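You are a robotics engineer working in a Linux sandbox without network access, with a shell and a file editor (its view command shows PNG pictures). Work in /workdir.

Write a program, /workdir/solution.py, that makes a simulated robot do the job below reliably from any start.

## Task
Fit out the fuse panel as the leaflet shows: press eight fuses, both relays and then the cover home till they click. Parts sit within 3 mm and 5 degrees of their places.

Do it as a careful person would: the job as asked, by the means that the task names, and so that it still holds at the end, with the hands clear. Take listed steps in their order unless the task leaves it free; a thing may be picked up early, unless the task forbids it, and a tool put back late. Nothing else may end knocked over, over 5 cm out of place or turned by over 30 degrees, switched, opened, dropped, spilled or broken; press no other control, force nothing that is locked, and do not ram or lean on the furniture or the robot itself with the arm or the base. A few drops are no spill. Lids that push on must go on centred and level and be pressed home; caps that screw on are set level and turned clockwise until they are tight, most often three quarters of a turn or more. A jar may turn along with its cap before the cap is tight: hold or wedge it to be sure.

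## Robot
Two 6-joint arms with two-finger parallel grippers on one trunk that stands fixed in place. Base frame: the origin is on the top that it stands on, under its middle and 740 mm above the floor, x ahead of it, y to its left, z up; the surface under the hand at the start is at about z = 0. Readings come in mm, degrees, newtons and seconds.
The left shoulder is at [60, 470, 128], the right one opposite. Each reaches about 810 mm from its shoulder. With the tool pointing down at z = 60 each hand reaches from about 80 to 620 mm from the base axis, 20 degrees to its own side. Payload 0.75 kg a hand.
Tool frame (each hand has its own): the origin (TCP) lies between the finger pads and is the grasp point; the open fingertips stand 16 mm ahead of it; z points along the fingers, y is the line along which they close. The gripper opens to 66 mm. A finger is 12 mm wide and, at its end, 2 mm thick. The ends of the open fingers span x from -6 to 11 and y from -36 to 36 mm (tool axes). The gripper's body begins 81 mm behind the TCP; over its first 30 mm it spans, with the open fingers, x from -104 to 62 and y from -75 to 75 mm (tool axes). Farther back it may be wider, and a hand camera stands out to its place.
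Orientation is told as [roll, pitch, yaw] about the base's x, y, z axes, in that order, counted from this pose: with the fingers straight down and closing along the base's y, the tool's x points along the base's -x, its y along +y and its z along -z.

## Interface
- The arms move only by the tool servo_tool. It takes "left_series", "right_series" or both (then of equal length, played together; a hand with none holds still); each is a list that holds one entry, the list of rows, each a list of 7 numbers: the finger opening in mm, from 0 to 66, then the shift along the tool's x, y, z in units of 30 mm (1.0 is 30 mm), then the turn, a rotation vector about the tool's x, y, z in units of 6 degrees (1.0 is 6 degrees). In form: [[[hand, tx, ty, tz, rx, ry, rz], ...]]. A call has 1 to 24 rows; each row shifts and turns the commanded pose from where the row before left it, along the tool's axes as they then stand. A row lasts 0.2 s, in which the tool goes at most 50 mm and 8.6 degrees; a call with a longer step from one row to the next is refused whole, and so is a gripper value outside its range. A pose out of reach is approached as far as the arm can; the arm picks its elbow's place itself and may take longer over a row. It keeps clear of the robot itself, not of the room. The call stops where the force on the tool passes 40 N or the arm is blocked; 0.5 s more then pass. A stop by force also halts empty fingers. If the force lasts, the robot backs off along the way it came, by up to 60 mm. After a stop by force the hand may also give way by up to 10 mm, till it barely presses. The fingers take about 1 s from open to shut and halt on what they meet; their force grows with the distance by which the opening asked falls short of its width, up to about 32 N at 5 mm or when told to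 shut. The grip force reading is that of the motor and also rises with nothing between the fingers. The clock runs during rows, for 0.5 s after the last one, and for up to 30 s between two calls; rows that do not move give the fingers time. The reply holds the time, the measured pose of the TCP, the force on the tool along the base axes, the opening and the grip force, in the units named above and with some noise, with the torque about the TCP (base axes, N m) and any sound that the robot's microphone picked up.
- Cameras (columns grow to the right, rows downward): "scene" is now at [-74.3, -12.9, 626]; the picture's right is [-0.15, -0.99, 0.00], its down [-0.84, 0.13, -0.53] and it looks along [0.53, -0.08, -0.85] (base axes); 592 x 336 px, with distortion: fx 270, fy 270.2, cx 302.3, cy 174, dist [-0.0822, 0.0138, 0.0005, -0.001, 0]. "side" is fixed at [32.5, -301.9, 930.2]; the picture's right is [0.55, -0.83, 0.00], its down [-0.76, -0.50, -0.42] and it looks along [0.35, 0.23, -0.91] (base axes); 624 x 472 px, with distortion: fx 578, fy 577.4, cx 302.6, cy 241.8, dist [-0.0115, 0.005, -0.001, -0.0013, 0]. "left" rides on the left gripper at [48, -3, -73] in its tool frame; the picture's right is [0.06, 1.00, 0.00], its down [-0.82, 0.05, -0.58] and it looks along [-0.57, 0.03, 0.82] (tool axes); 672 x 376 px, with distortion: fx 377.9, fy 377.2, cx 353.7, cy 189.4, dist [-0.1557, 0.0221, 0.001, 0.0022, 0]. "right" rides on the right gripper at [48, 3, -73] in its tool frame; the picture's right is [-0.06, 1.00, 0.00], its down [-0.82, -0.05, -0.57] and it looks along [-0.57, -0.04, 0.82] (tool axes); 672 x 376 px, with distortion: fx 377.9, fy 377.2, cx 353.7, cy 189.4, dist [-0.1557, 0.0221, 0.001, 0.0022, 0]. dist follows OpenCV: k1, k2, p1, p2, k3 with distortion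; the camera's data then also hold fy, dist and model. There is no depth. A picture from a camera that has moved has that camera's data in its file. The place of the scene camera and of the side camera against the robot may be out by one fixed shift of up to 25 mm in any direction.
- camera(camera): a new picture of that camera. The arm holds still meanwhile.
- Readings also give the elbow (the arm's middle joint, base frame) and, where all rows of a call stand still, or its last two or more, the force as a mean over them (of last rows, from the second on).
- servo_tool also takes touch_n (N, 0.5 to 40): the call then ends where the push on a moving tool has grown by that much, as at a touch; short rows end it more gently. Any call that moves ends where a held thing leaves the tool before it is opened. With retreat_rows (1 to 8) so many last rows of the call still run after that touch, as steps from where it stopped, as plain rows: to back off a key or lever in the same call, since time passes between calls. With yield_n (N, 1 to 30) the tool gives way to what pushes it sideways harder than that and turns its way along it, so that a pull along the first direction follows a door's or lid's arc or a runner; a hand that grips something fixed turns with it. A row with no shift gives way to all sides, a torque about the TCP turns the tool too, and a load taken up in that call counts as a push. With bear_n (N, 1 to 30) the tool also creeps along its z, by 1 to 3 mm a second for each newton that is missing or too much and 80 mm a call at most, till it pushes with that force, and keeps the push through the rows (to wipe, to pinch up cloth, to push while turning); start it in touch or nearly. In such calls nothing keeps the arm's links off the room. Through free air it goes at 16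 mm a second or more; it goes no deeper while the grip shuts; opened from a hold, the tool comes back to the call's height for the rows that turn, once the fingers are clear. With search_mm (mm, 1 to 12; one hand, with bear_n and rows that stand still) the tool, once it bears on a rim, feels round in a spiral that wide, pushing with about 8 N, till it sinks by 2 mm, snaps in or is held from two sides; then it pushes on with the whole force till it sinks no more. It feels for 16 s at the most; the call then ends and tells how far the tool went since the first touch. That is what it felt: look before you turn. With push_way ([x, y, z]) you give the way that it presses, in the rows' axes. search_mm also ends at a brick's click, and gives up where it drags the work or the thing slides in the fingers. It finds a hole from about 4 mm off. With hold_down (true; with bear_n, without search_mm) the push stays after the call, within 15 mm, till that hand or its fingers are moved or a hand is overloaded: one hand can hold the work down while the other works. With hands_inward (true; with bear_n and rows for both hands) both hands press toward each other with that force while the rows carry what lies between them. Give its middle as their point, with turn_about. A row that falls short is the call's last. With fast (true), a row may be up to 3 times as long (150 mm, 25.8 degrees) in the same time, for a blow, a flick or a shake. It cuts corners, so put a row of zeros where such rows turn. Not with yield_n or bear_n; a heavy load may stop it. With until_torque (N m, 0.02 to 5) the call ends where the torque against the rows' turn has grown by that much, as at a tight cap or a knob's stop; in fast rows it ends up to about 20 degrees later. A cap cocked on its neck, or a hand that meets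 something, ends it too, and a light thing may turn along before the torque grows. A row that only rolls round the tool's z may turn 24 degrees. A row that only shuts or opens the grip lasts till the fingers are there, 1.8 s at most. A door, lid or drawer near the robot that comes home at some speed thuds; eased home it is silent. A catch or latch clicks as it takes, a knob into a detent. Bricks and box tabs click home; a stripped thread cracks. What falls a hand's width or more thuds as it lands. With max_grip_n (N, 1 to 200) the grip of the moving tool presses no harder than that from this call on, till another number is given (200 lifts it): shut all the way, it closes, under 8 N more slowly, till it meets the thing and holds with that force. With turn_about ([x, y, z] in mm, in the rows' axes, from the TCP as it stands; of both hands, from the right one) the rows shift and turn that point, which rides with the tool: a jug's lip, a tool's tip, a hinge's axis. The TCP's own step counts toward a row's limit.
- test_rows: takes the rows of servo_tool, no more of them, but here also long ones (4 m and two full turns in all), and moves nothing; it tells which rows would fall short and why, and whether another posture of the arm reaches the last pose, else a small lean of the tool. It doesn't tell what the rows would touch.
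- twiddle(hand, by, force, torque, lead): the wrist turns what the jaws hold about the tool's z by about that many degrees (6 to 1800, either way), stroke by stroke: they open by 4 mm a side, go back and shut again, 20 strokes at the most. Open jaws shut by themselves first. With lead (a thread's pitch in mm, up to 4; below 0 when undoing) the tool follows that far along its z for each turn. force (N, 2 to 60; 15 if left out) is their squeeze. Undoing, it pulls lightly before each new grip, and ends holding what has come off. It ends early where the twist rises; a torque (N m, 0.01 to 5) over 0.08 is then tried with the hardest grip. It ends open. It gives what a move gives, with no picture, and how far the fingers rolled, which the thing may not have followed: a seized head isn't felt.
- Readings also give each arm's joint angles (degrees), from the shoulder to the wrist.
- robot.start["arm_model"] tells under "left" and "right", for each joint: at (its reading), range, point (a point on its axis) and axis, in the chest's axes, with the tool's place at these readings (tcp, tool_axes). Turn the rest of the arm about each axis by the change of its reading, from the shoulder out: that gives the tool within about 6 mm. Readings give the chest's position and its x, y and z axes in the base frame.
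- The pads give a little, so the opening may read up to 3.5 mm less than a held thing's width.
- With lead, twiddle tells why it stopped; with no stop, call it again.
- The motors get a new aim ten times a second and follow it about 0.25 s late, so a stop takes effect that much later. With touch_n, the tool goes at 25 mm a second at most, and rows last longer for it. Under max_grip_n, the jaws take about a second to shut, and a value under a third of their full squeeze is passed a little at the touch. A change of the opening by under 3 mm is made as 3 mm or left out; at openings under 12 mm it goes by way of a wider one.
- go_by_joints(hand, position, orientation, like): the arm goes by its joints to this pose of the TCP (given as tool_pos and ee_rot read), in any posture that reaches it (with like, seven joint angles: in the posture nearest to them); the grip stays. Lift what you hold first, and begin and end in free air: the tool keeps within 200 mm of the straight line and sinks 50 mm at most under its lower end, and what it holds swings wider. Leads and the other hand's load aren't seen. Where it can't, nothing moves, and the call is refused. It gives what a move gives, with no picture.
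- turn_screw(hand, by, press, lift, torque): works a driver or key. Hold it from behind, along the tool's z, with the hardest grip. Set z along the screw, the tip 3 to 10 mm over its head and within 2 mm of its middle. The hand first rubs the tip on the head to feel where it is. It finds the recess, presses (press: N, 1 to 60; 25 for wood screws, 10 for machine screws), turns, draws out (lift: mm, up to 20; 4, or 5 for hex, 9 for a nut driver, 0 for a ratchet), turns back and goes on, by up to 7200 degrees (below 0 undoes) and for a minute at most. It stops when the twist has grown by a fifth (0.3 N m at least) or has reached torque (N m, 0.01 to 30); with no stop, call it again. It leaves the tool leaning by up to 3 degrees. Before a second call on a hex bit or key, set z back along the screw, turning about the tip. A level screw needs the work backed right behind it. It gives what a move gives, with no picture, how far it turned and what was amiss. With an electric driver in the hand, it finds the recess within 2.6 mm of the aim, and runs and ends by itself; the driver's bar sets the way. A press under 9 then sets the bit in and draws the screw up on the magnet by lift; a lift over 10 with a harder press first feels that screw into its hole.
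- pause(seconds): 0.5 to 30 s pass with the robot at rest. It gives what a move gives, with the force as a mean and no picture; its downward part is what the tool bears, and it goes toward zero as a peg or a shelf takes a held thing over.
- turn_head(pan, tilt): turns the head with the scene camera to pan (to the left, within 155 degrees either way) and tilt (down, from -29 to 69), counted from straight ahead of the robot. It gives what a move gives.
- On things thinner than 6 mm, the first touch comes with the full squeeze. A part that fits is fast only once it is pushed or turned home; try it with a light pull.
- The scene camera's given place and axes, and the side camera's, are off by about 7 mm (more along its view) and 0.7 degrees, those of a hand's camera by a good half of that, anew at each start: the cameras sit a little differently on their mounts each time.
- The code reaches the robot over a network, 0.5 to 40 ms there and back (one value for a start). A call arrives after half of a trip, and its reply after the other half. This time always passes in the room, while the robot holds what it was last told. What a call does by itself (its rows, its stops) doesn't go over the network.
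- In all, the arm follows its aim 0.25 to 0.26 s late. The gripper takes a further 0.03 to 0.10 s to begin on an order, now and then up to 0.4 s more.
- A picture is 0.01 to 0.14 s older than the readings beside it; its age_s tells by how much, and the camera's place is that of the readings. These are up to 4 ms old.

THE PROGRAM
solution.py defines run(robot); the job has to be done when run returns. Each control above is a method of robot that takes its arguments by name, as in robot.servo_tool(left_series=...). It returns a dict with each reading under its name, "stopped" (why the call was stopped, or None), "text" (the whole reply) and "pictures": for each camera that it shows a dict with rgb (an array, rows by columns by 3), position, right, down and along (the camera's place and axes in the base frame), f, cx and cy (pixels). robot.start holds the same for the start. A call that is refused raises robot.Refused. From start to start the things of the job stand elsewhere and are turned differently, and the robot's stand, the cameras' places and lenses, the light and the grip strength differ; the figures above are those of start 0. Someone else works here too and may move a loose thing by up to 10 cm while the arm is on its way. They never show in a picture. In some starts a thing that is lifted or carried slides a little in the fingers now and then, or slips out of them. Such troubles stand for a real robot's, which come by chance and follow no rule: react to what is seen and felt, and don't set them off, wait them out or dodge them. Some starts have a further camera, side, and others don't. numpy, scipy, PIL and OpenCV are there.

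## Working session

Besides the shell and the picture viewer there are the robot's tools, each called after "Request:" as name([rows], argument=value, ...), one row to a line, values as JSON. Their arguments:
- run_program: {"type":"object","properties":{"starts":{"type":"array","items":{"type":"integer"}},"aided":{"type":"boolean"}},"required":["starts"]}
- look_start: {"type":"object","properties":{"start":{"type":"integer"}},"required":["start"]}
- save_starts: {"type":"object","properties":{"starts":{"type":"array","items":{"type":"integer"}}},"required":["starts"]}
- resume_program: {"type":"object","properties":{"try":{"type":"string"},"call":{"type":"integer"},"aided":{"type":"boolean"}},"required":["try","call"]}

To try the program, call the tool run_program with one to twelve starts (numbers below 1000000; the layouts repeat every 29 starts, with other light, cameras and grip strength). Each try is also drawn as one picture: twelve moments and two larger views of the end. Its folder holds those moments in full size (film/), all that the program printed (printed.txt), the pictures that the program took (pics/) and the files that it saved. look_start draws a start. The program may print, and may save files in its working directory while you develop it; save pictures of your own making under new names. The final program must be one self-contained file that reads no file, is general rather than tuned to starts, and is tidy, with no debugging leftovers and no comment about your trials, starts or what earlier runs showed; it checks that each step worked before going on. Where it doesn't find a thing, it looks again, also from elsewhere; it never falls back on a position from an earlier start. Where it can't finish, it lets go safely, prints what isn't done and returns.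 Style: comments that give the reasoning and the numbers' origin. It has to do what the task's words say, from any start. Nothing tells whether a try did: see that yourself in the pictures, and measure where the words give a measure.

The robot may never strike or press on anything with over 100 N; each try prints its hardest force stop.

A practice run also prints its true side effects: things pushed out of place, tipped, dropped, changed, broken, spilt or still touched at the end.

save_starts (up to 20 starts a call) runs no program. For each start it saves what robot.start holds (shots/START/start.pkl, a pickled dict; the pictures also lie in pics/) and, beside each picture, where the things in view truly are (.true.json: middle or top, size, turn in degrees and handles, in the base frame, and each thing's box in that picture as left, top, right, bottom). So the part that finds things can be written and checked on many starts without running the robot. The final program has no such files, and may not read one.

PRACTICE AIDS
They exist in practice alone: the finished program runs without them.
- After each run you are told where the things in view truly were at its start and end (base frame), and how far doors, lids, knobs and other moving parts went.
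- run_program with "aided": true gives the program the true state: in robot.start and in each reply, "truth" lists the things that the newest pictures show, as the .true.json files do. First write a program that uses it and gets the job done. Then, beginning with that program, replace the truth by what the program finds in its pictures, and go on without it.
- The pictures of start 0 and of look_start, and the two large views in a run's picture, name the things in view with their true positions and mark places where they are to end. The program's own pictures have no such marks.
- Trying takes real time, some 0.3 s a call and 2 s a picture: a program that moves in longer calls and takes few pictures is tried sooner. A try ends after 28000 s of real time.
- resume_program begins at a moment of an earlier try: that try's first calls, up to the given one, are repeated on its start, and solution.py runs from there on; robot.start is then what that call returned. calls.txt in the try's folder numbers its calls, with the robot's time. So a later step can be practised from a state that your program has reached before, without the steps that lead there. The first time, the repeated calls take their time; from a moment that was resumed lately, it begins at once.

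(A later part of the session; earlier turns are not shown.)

View /workdir/v/a.png

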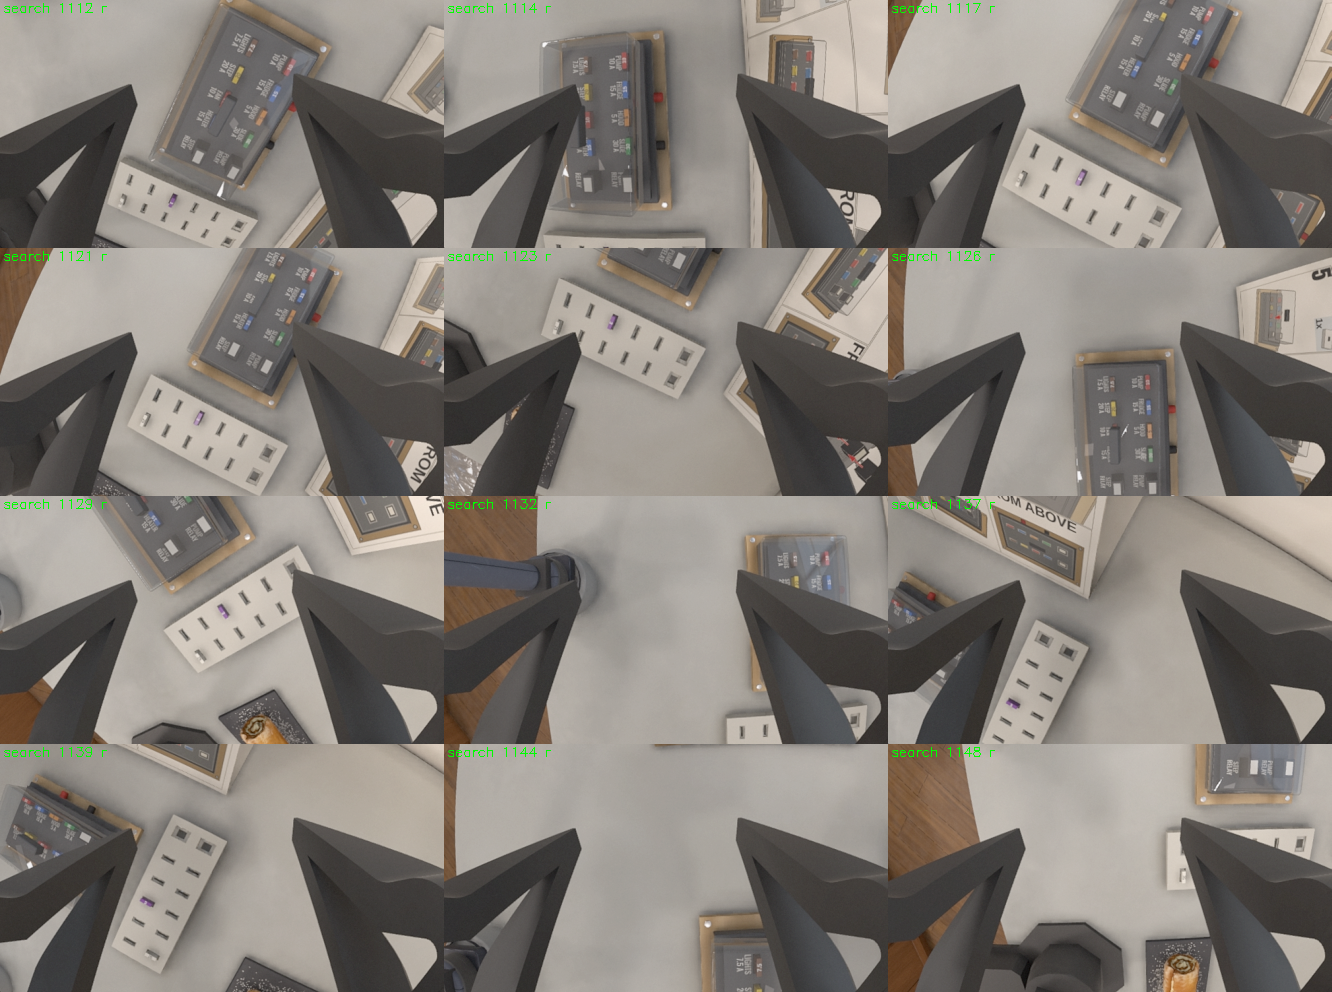

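```bash
cd /workdir && wc -l src/*.py && cat build.sh && cat src/a_geom.py src/b_view.py src/c_panel.py
```

```text
    87 src/a_geom.py
    61 src/b_view.py
   103 src/c_panel.py
    52 src/d_chain.py
   230 src/e_arm.py
    77 src/f_outline.py
   173 src/g_room.py
   169 src/h_plan.py
    44 src/i_ready.py
    97 src/j_parts.py
    95 src/k_locate.py
    68 src/l_fixtures.py
   139 src/m_survey.py
    73 src/n_choose.py
   267 src/o_handle.py
    68 src/p_cover.py
   186 src/q_job.py
    36 src/x_exp.py
    28 src/x_log.py
  2053 total
#!/bin/bash
cd /workdir; cat src/[a-v]_*.py $(for f in "$@"; do echo src/$f; done) > solution.py; python3 -m py_compile solution.py
python3 lint.py
from itertools import islice, product

import cv2
import numpy as np
from scipy import ndimage
from scipy.spatial.transform import Rotation

# ---------------------------------------------------------------- geometry
# Lengths are in mm and angles in radians unless a name says otherwise. A pose is a 4 x 4 matrix.

DEG = np.pi / 180
X, Y, Z = np.eye(3)


def vec(*values):
    return np.array(values, float)


def rot(rotvec):
    return cv2.Rodrigues(np.asarray(rotvec, float))[0]


def rotvec(matrix):
    return Rotation.from_matrix(matrix).as_rotvec()


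def pose(matrix=np.eye(3), place=(0, 0, 0)):
    result = np.eye(4)
    result[:3, :3] = matrix
    result[:3, 3] = place
    return result


def flat_pose(x, y, yaw, z=0.0):
    return pose(rot(Z * yaw), (x, y, z))


def inv(p):
    return pose(p[:3, :3].T, -p[:3, :3].T @ p[:3, 3])


def apply(p, points):
    return np.asarray(points, float) @ p[:3, :3].T + p[:3, 3]


def shifted(p, shift):
    return pose(p[:3, :3], p[:3, 3] + shift)


def nudged(p, step):
    """The pose shifted by step[:3] and turned by step[3:], both along its own axes."""
    return p @ pose(rot(step[3:]), step[:3])


def difference(a, b):
    """The step for which nudged(a, step) is b."""
    d = inv(a) @ b
    return np.r_[d[:3, 3], rotvec(d[:3, :3])]


def yaw_of(p):
    return np.arctan2(p[1, 0], p[0, 0])


def norm(v):
    return np.linalg.norm(v, axis=-1)


def pointing_down(yaw=0.0, lean=0.0):
    """Tool axes with the fingers down; lean > 0 lifts the side of the hand's camera."""
    return rot(Z * yaw) @ rot(Y * (np.pi + lean))


def solve(residuals, start, steps, rounds=8, soft=None):
    """Gauss-Newton with numeric slopes; residuals beyond `soft` lose their weight (Cauchy)."""
    x = np.array(start, float)
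    steps = np.broadcast_to(steps, x.shape)
    for _ in range(rounds):
        r = residuals(x)
        slopes = np.array([residuals(x + d) - r for d in np.diag(steps)]).T
        weight = np.ones_like(r) if soft is None else 1 / np.sqrt(1 + (r / soft) ** 2)
        change = np.linalg.lstsq(slopes * weight[:, None], -r * weight, rcond=None)[0]
        x += change * steps
        if np.abs(change).max() < 0.1:
            break
    return x



# ---------------------------------------------------------------- pictures

class View:
    """A picture, its lens, and the camera's pose: `given` by the robot, `pose` as best known."""

    def __init__(self, picture):
        self.rgb = picture["rgb"].astype(np.float32)
        self.focal = vec(picture["f"], picture["fy"])
        self.middle = vec(picture["cx"], picture["cy"])
        self.dist = np.array(picture["dist"], float)
        axes = np.column_stack([picture[key] for key in ("right", "down", "along")])
        self.given = self.pose = pose(rot(rotvec(axes)), picture["position"])
        self.tone = None  # the picture in units of the bare table's colour
        self.clear = np.ones(self.rgb.shape[:2], np.float32)  # 0 where the fingers hide the scene

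    def project(self, points, camera=None):
        local = apply(inv(self.pose if camera is None else camera), points)
        depth = np.maximum(local[..., 2], 1e-3)
        x, y = local[..., 0] / depth, local[..., 1] / depth
        r2 = np.minimum(x * x + y * y, 2.5)  # beyond the picture's corners the lens model folds back
        k1, k2, p1, p2, k3 = self.dist
        radial = 1 + r2 * (k1 + r2 * (k2 + r2 * k3))
        bent = np.stack([x * radial + 2 * p1 * x * y + p2 * (r2 + 2 * x * x),
                         y * radial + 2 * p2 * x * y + p1 * (r2 + 2 * y * y)], -1)
        return np.clip(bent * self.focal + self.middle, -9999, 9999)

    def rays(self, pixels):
        """Lines of sight in the camera's axes, of depth 1."""
        bent = (np.asarray(pixels, float) - self.middle) / self.focal
        flat = cv2.undistortPointsIter(bent.reshape(-1, 1, 2), np.eye(3), self.dist, None, None,
                                       (cv2.TERM_CRITERIA_COUNT, 30, 0))[:, 0]
        return np.c_[flat, np.ones(len(flat))].reshape(bent.shape[:-1] + (3,))

    def hit(self, pixels, height):
        rays = self.rays(pixels) @ self.pose[:3, :3].T
        return self.pose[:3, 3] + rays * ((height - self.pose[2, 3]) / rays[..., 2:])

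    def shows(self, pixels):
        """Which of a list of pixels lie in the picture and beside the fingers."""
        return read_at(self.clear, pixels[None])[0] > 0.99 if len(pixels) else np.zeros(0, bool)

    def sample(self, image, points):
        """An image of this view's size, read at a grid of points in the room; 0 outside the picture."""
        return read_at(image, self.project(points))


def read_at(image, pixels):
    return cv2.remap(image, pixels.astype(np.float32), None, cv2.INTER_LINEAR)


def grid(x_span, y_span, step, height):
    """Points of a level plane: rows go along x, columns along y."""
    x, y = np.meshgrid(np.arange(x_span[0], x_span[1] + step / 2, step),
                       np.arange(y_span[0], y_span[1] + step / 2, step), indexing="ij")
    return np.stack([x, y, np.full(x.shape, float(height))], -1)


def within(points, centre, half):
    return (np.abs(points[..., :len(half)] - centre) <= half).all(-1)


# ---------------------------------------------------------------- the panel
# The panel is screwed down, so it serves as the frame of the room: the origin is on the table
# under its middle, x points away from the robot, y to the left. All sizes were measured in
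# rectified pictures.

PLATE_TOP = 40.0
PLATE, TIER, BOARD = vec(51, 94), vec(57, 100), vec(72, 118)  # half sizes of its three steps
FAR, NEAR = 30.0, -17.0  # x of the two rows of sockets

# The leaflet's steps 2 to 4 in its order: the part and the middle of its socket.
SOCKETS = [("green", FAR, -27), ("orange", FAR, 6), ("blue", FAR, 39), ("red", FAR, 72),
           ("blue", NEAR, -27), ("red", NEAR, 6), ("yellow", NEAR, 39), ("brown", NEAR, 72),
           ("relay", FAR, -68), ("relay", NEAR, -68)]

# The white words by the sockets are sharp landmarks: x and y of the ink's centroid, y of the
# word's middle, and its length. All are 7 mm high, and each pair of rows is one label.
WORDS = np.array([
    (21.22, 72.67, 72.4, 17.8), (12.89, 72.37, 72.4, 13.0),  # PUMP 10 A
    (21.02, 39.52, 39.4, 21.1), (12.92, 39.55, 39.5, 13.0),  # FRIDGE 15 A
    (20.97, 6.34, 6.3, 17.3), (12.79, 6.43, 6.4, 9.6),  # HOOD 5 A
    (20.87, -26.89, -26.8, 16.5), (12.84, -26.62, -26.8, 13.8),  # SLIDE 30 A
    (16.65, -67.72, -68.0, 17.9), (8.19, -67.41, -68.0, 18.6),  # PUMP RELAY
    (-26.21, 71.98, 72.3, 21.3), (-34.50, 71.96, 72.4, 14.5),  # LIGHTS 7.5 A
    (-25.90, 39.56, 39.3, 14.5), (-34.52, 39.95, 39.6, 13.9),  # STEP 20 A
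    (-26.20, 6.19, 6.4, 10.9), (-34.45, 6.29, 6.3, 13.1),  # FAN 10 A
    (-26.15, -26.76, -26.7, 22.5), (-34.45, -26.76, -26.8, 13.0),  # HEATER 15 A
    (-30.44, -67.79, -68.0, 14.5), (-38.74, -67.36, -68.0, 18.6)])  # STEP RELAY


def match_panel(view, x_span, y_span, yaws, scales=(1.0,)):
    """Lay the picture flat and slide a drawing of the ten labels over its small bright spots.

    Returns the correlation, the panel's pose and the scale at which it fits best.
    """
    step, half = 2.0, vec(56, 100)
    stencil = grid(*np.c_[-half, half], step, PLATE_TOP)
    area = grid(x_span + half[0] * vec(-1, 1), y_span + half[1] * vec(-1, 1), step, PLATE_TOP)
    light = view.sample(cv2.GaussianBlur(view.rgb.min(2), (0, 0), 0.8), area) + 8
    ground = cv2.morphologyEx(light, cv2.MORPH_OPEN, np.ones((11, 11)))  # 22 mm: higher than a label
    ink = np.clip(np.log(light / ground), 0, 0.7) * (view.sample(view.clear, area) > 0.99)
    best = 0.0, np.eye(4), 1.0
    for yaw in yaws:
        for scale in scales:
            local = stencil @ rot(Z * yaw) / scale
            drawing = np.any([within(local, (x, y), (4, length / 2)) for x, _, y, length in WORDS], axis=0)
            scores = cv2.matchTemplate(ink, cv2.GaussianBlur(np.float32(drawing), (0, 0), 1), cv2.TM_CCOEFF_NORMED)
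            row, column = np.unravel_index(scores.argmax(), scores.shape)
            if scores.max() > best[0]:
                best = scores.max(), flat_pose(x_span[0] + row * step, y_span[0] + column * step, yaw), scale
    return best


def sight_words(view, rough):
    """Centroids of the words (if rough: of whole labels) that are in full view: (points, pixels)."""
    white = view.rgb.min(2)  # coloured fuses are dark in their weakest channel
    points, pixels = [], []
    for words in WORDS.reshape(-1, 2 if rough else 1, 4):
        x, y = np.average(words[:, :2], axis=0, weights=words[:, 3])
        half = vec(np.ptp(words[:, 0]) / 2 + 3.5, words[:, 3].max() / 2)
        middle = vec(words[:, 0].mean(), words[0, 2])
        reach = half + (vec(6, 5) if rough else vec(0.6, 2))  # lines are 1.2 apart, labels over 10
        window = grid(*np.c_[middle - reach, middle + reach], 0.25, PLATE_TOP)
        if view.sample(view.clear, window)[within(window, middle, half + 0.5)].min() < 0.99:
            continue
        patch = view.sample(white, window) * (view.sample(view.clear, window) > 0.99)
        ground, peak = np.percentile(patch[patch > 0], (15, 97))
        ink = np.clip((patch - ground) / (peak - ground + 1) - 0.2, 0, 0.6)
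        inked = window[ink > 0.25][:, :2]
        # A word that is partly hidden, or has something bright beside it, has the wrong size.
        if peak < 1.35 * ground or not len(inked) or np.abs(np.ptp(inked, axis=0) - 2 * half).max() > (4 if rough else 1.3):
            continue
        points.append((x, y, PLATE_TOP))
        pixels.append(view.project(np.average(window.reshape(-1, 3), axis=0, weights=ink.ravel())))
    return np.reshape(points, (-1, 3)), np.reshape(pixels, (-1, 2))


def fit_camera(view, doubt, passes):
    """Correct view.pose by the words, given its doubt (mm, radians). Returns how many words agree."""
    before, spread = view.pose, np.repeat(doubt, 3)
    for rough in passes:
        points, pixels = sight_words(view, rough)
        if not len(points):
            return 0
        # In pixels: the picture's grain, and 0.15 mm for uneven light on the word.
        noise = np.hypot(0.3, 0.15 * view.focal[0] / norm(points - before[:3, 3])) * (5 if rough else 1)

        def residuals(step):
            return np.r_[((view.project(points, nudged(before, step)) - pixels) / noise[:, None]).ravel(), step / spread]

        steps, soft = np.repeat((0.05, 2e-4), 3), np.r_[np.full(pixels.size, 2), np.full(6, np.inf)]
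        start = solve(residuals, difference(before, view.pose), steps, 2)
        view.pose = nudged(before, solve(residuals, start, steps, soft=soft))
    return int((norm(view.project(points) - pixels) < 3.3 * noise).sum())


def lock_on(view):
    """Find the camera's pose from the panel when it may be off by several cm and degrees."""
    _, seen, scale = match_panel(view, (-70, 70), (-70, 70), np.arange(-9, 10, 3) * DEG, (0.92, 0.96, 1, 1.04, 1.08))
    view.pose = inv(seen) @ view.pose
    view.pose[:3, 3] = (view.pose[:3, 3] - Z * PLATE_TOP) / scale + Z * PLATE_TOP
    return fit_camera(view, (30, 6 * DEG), (True, True, True, False, False))
```

```bash
cd /workdir && cat src/d_chain.py src/e_arm.py
```

```text
# ---------------------------------------------------------------- arms

class Chain:
    """One arm as waist, shoulder, elbow and a roll-pitch-roll wrist, with sizes from arm_model.

    Joint values are those of the right arm; the left one, its mirror image, counts three of them
    the other way round.
    """

    def __init__(self, model, chest):
        used = [0, 1, 3, 4, 5, 6]
        points = np.array(model["point"])[used]
        mirror = np.sign(model["axis"][0][2])
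        self.shoulder = points[1] + chest
        upper, fore = points[2] - points[1], points[4] - points[2]
        self.lengths = norm(upper), norm(fore), norm(model["tcp"] - points[4])
        self.crank = np.arccos(upper[2] / norm(upper)) * np.sign(upper[:2] @ fore[:2]) - model["at"][1] * DEG
        limits = np.array(model["range"])[used] * vec(mirror, 1, 1, mirror, 1, mirror)[:, None] * DEG
        self.low, self.high = limits.min(1), limits.max(1)
        # Turned 76.8 degrees inward the arm meets the robot's body (test_rows says so).
        self.low[0], self.high[0] = sorted(vec(-60, 76.6) * mirror * DEG)

    def elbow(self, q):
        return self.shoulder + rot(Z * q[0]) @ rot(Y * (q[1] + self.crank)) @ Z * self.lengths[0]

    def forward(self, q):
        fore = rot(Z * q[0]) @ rot(Y * (q[1] + q[2]))
        axes = fore @ rot(Z * q[3]) @ rot(Y * q[4]) @ rot(Z * q[5])
        return pose(axes, self.elbow(q) + fore[:, 2] * self.lengths[1] + axes[:, 2] * self.lengths[2])

    def joints(self, p):
        """Joint values with the elbow up and the wrist bent down; a wrist out of reach is pulled in."""
        upper, fore, hand = self.lengths
        wrist = p[:3, 3] - p[:3, 2] * hand - self.shoulder
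        span = min(norm(wrist), upper + fore - 1e-6)
        slope = np.arctan2(norm(wrist[:2]), wrist[2])
        at_shoulder = np.arccos(np.clip((upper ** 2 + span ** 2 - fore ** 2) / (2 * upper * span), -1, 1))
        at_wrist = np.arccos(np.clip((fore ** 2 + span ** 2 - upper ** 2) / (2 * fore * span), -1, 1))
        waist, lift = np.arctan2(wrist[1], wrist[0]), slope - at_shoulder - self.crank
        m = (rot(Z * waist) @ rot(Y * (slope + at_wrist))).T @ p[:3, :3]
        return vec(waist, lift, slope + at_wrist - lift, np.arctan2(m[1, 2], m[0, 2]),
                   np.arccos(np.clip(m[2, 2], -1, 1)), np.arctan2(m[2, 1], -m[2, 0]))

    def margin(self, q):
        """How far the joints are from their stops, a stretched elbow and a straight wrist.

        The waist counts threefold: it bears no weight, and a degree of it moves the hand a long way.
        """
        stops = np.minimum(q - self.low, self.high - q) * vec(3, 1, 1, 1, 1, 1)
        return min(stops.min(), q[2] - self.crank - 14 * DEG, q[4] - 15 * DEG)



class Setback(Exception):
    """A step did not work out; the caller makes the arm safe, looks again and tries anew."""


OPEN = 66.0
TIP_HALF = 5.0  # a finger ends in a straight edge 10 mm long, along the hand's x

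# Outline of a finger, measured in the other hand's pictures: depth behind the tip, x from and to,
# and y of the inner and outer face beyond half the opening.
FINGER = np.array([(0, -5, 5, 0, 1.5), (25, -15, 13, 1.5, 13), (45, -23, 22, 3, 22), (65, -31, 34, 5, 24),
                   (85, -33, 34, 6, 24)])

# Joint stiffness in N mm per radian, from the force readings against the joints' lag.
STIFFNESS = vec(400, 150, 250, 100, 200, 50) * 1e3

# Friction lets a joint stand still while its aim turns round; this is a little under that angle.
SLACK = vec(0.25, 1.0, 0.6, 0, 0, 0) * DEG


class Arm:
    """An arm with its camera. Its `hand` pose lies in the panel's frame, midway between the tips.

    The readings are off by some mm and degrees, so the hand is reckoned through a model that is
    fitted to views of the panel: base pose, an offset for each joint, and the camera's mount. The
    tips are then measured in the camera's own picture, which ties them to all that it sees.
    """

    def __init__(self, robot, side, room):
        self.robot, self.side, self.room = robot, side, room
        self.chain = Chain(robot.start["arm_model"][side], robot.start["chest position"])
        self.clicks = 0
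        self.read(robot.start)
        self.given_mount = inv(self.chain.forward(self.q)) @ View(robot.start["pictures"][side]).given
        self.first_base = room.robot_base
        self.model = np.zeros(18)
        self.base, self.offsets, self.mount = self.unpack(self.model)
        self.tips = inv(self.given_mount) @ pose(place=16 * Z)  # the hand's pose as the camera sees it
        self.tips_doubt = 8.0
        self.trim = np.eye(4)  # what the last close look at the panel adds to the model
        self.sightings, self.brightest, self.grey = [], 0, 128
        self.gap_aim = OPEN
        self.held, self.load = None, np.zeros((0, 3))  # the thing in the fingers, and points on it in the hand's frame
        self.resume()

    # ---- model

    def unpack(self, model):
        return nudged(np.eye(4), model[:6]) @ self.first_base, model[6:12], nudged(self.given_mount, model[12:])

    def camera_at(self, q):
        return self.trim @ self.base @ self.chain.forward(q + self.offsets) @ self.mount

    def hand_at(self, q):
        return self.camera_at(q) @ self.tips

    def joints_for(self, hand):
        return self.chain.joints(inv(self.trim @ self.base) @ hand @ inv(self.mount @ self.tips)) - self.offsets

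    @property
    def hand(self):
        return self.hand_at(self.q)

    def learn(self, view):
        """Fit the model anew, with one more view whose pose is known from the panel."""
        self.sightings.append((self.q, view.pose @ self.tips))
        # Doubts: the first guess of the panel on a level table, the joints' zeros, the mount.
        doubt = np.r_[30, 30, 2, vec(0.2, 0.2, 4, 2, 2, 2, 2, 2, 2) * DEG, 6, 6, 6, vec(0.6, 0.6, 0.6) * DEG]
        scatter = np.repeat((0.5, 0.3 * DEG), 3)

        def residuals(model):
            base, offsets, mount = self.unpack(model)
            misses = [difference(seen, base @ self.chain.forward(q + offsets) @ mount @ self.tips) / scatter
                      for q, seen in self.sightings]
            return np.r_[np.ravel(misses), model / doubt]

        self.model = solve(residuals, self.model, doubt / 100, 4, 3 if len(self.sightings) > 4 else None)
        self.base, self.offsets, self.mount = self.unpack(self.model)

    # ---- seeing

    def framed(self, picture, gap):
        """A view of this hand's camera, with the fingers at that opening masked out."""
        view = View(picture)
        view.pose = self.camera_at(self.q)
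        for way in (-1, 1):
            outline = np.array([[(x, way * (gap / 2 + y), -row[0]) for x in row[1:3] for y in row[3:]] for row in FINGER])
            for piece in zip(outline, outline[1:]):
                ahead = np.maximum(apply(self.tips, np.vstack(piece)), (-np.inf, -np.inf, 6))  # their roots lie beside the lens
                pixels = view.project(ahead, np.eye(4))
                cv2.fillConvexPoly(view.clear, cv2.convexHull(pixels.round().astype(np.int32)), 0)
        margin = 2 * int(4 * self.tips_doubt) + 1  # a mm at the tips is four pixels
        view.clear = cv2.erode(view.clear, np.ones((margin, margin)))
        return view

    def look(self):
        reply = self.robot.camera(camera=self.side)
        self.listen(reply)
        view = self.framed(reply["pictures"][self.side], self.gap + (self.held is not None))
        if self.gap > OPEN - 1:
            self.brightest = np.maximum(self.brightest, view.rgb.mean(2))
        colour = self.room.table_colour(view)
        self.grey = self.grey if colour is None else colour
        view.tone = view.rgb / np.float32(self.grey)
        return view

    def find_tips(self, view):
        """Measure the open fingers' tips: they are what stayed dark in all pictures so far."""
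        corners = []
        for way in (-1, 1):
            expected = view.project(apply(self.tips, (TIP_HALF, way * OPEN / 2, 0)), np.eye(4))
            window = expected + grid((-70, 70), (-70, 70), 0.25, 0)[..., :2]
            patch = cv2.GaussianBlur(read_at(self.brightest, window), (0, 0), 1.5)
            dark, light = np.percentile(patch, (8, 70))
            labels, _ = ndimage.label(patch < (dark + light) / 2)
            finger = window[labels == np.bincount(labels[labels > 0], minlength=2).argmax()]
            if light < 1.5 * dark or not len(finger):
                return False
            corners.append(finger[np.argmax(finger @ vec(-way, -1))] + vec(-way, -1) * 0.4)  # blur rounds it off
        rays = view.rays(corners)
        depths, miss = np.linalg.lstsq(np.c_[-rays[0], rays[1]], OPEN * self.tips[:3, 1], rcond=None)[:2]
        found = pose(self.tips[:3, :3], depths @ rays / 2 - TIP_HALF * self.tips[:3, 0])
        if miss[0] > 1.5 ** 2 or norm(difference(self.tips, found)) > 20:
            return False
        self.sightings = [(q, seen @ inv(self.tips) @ found) for q, seen in self.sightings]
        self.tips, self.tips_doubt = found, 0.5
        return True

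    # ---- moving

    def listen(self, reply):
        self.clicks += any(sound in str(reply.get("heard")) for sound in ("snap", "click"))

    def read(self, reply):
        self.listen(reply)
        axes = Rotation.from_euler("xyz", reply[self.side + "_ee_rot"], degrees=True).as_matrix()
        self.q = self.chain.joints(pose(axes @ pointing_down(), reply[self.side + "_tool_pos"]))
        self.gap = reply[self.side + "_finger_gap"]
        self.force = np.array(reply[self.side + "_force"])
        self.reply = reply

    def resume(self):
        """Rows count from the robot's own aim, which a stop changes: set it to where the arm is."""
        tool = self.chain.forward(self.q)
        angles = Rotation.from_matrix(tool[:3, :3] @ pointing_down().T).as_euler("xyz", degrees=True)
        self.aim, self.slack = self.q, np.zeros(6)
        try:
            self.read(self.robot.go_by_joints(hand=self.side, position=tool[:3, 3].tolist(), orientation=angles.tolist(),
                                              like=self.reply[self.side + "_joint angles"]))
        except self.robot.Refused as refusal:
            print("The arm keeps its old aim, which is near:", refusal)

    def play(self, path, gap=None):
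        """Go through a list of joint values, in as many rows as the servo's limits ask for."""
        self.gap_aim = self.gap_aim if gap is None else float(np.clip(gap, 0, OPEN))
        rows = []
        for goal in np.clip(np.reshape(path, (-1, 6)), self.chain.low, self.chain.high):
            count = 1
            while True:
                poses = [self.chain.forward(q) for q in np.linspace(self.aim, goal, count + 1)]
                steps = np.array([difference(a, b) for a, b in zip(poses, poses[1:])])
                excess = max(norm(steps[:, :3]).max() / 40, norm(steps[:, 3:]).max() / (8.4 * DEG))
                if excess <= 1:
                    break
                count = max(count + 1, int(count * excess))
            rows += [[self.gap_aim, *(step[:3] / 30).tolist(), *(step[3:] / (6 * DEG)).tolist()] for step in steps]
            self.slack = np.clip(self.slack + goal - self.aim, -SLACK / 2, SLACK / 2)
            self.aim = goal
        for first in range(0, len(rows), 24):
            clicks = self.clicks
            self.read(self.robot.servo_tool(**{self.side + "_series": [rows[first:first + 24]]}))
            if self.reply["stopped"] or "out of reach" in self.reply["text"]:
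                stopped, clicked, self.aim = self.reply["stopped"], self.clicks > clicks, self.q
                if clicked or not stopped:
                    self.resume()
                if clicked:  # it was the jolt of a part going home
                    return
                raise Setback(stopped or "the arm fell short")

    def rest(self, rows=1, gap=None):
        self.play([self.aim] * rows, gap)

    def line(self, start, goal, pace=15.0):
        """Joint values along a straight way between two hand poses, `pace` mm a row."""
        step = difference(start, goal)
        count = int(np.ceil(max(norm(step[:3]) / pace, norm(step[3:]) / (4 * DEG), 1)))
        return [self.joints_for(nudged(start, step * k / count)) for k in range(1, count + 1)]

    def shift(self, by, pace=15.0, gap=None):
        aimed = self.hand_at(self.aim)
        self.play(self.line(aimed, shifted(aimed, by), pace), gap)

    def steer(self, goal):
        """Turn each joint by what it is off; one that turns round has its slack taken up as well."""
        hand = self.hand
        turn = rotvec(goal[:3, :3] @ hand[:3, :3].T)
        turn *= np.clip(1 - 0.4 * DEG / (norm(turn) + 1e-9), 0, 0.8)  # the servo is deaf to 0.4 degrees
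        want = self.joints_for(pose(rot(turn) @ hand[:3, :3], goal[:3, 3])) - self.q
        take_up = (np.sign(want) * SLACK / 2 - self.slack) * np.clip(np.abs(want) / (0.08 * DEG), 0, 1)
        count = 1 + int(norm(goal[:3, 3] - hand[:3, 3]) / 10)
        self.play(np.linspace(self.aim + take_up, self.aim + take_up + want, count + 1)[1:])

    def sink(self, goal, within=0.6):
        """Come down onto a pose in shrinking steps; false if something holds the hand up before.

        The shoulder's slack is over a centimetre in height, so fine moves only ever go down.
        """
        stuck = 0.0
        for _ in range(12):
            miss = self.hand[:3, 3] - goal[:3, 3]
            if miss[2] < 0.5 and (norm(miss[:2]) < within or miss[2] < -0.5):
                break
            drop = max(miss[2] - max(min(0.3 * miss[2], 4), 2 * (norm(miss[:2]) - within)) * (miss[2] > 1.5), 0)
            before = self.aim
            self.steer(shifted(goal, Z * (miss[2] - drop)))
            if self.force[2] > 8:  # friction alone reads under 6 N on the way down
                self.play([(before + self.aim) / 2])
                return False
            sunk = miss[2] + goal[2, 3] - self.hand[2, 3]
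            stuck = stuck + drop if sunk < 0.25 * drop else 0.0
            if stuck > 5:
                return False
        return True

    def yielding(self, force, point):
        """How far to aim the joints ahead so that their springs push with `force` at `point`."""
        local = apply(inv(self.hand), point)
        slopes = [(apply(self.hand_at(self.q + d), local) - point) / 1e-4 for d in np.eye(6) * 1e-4]
        return np.array(slopes) @ force / STIFFNESS
```

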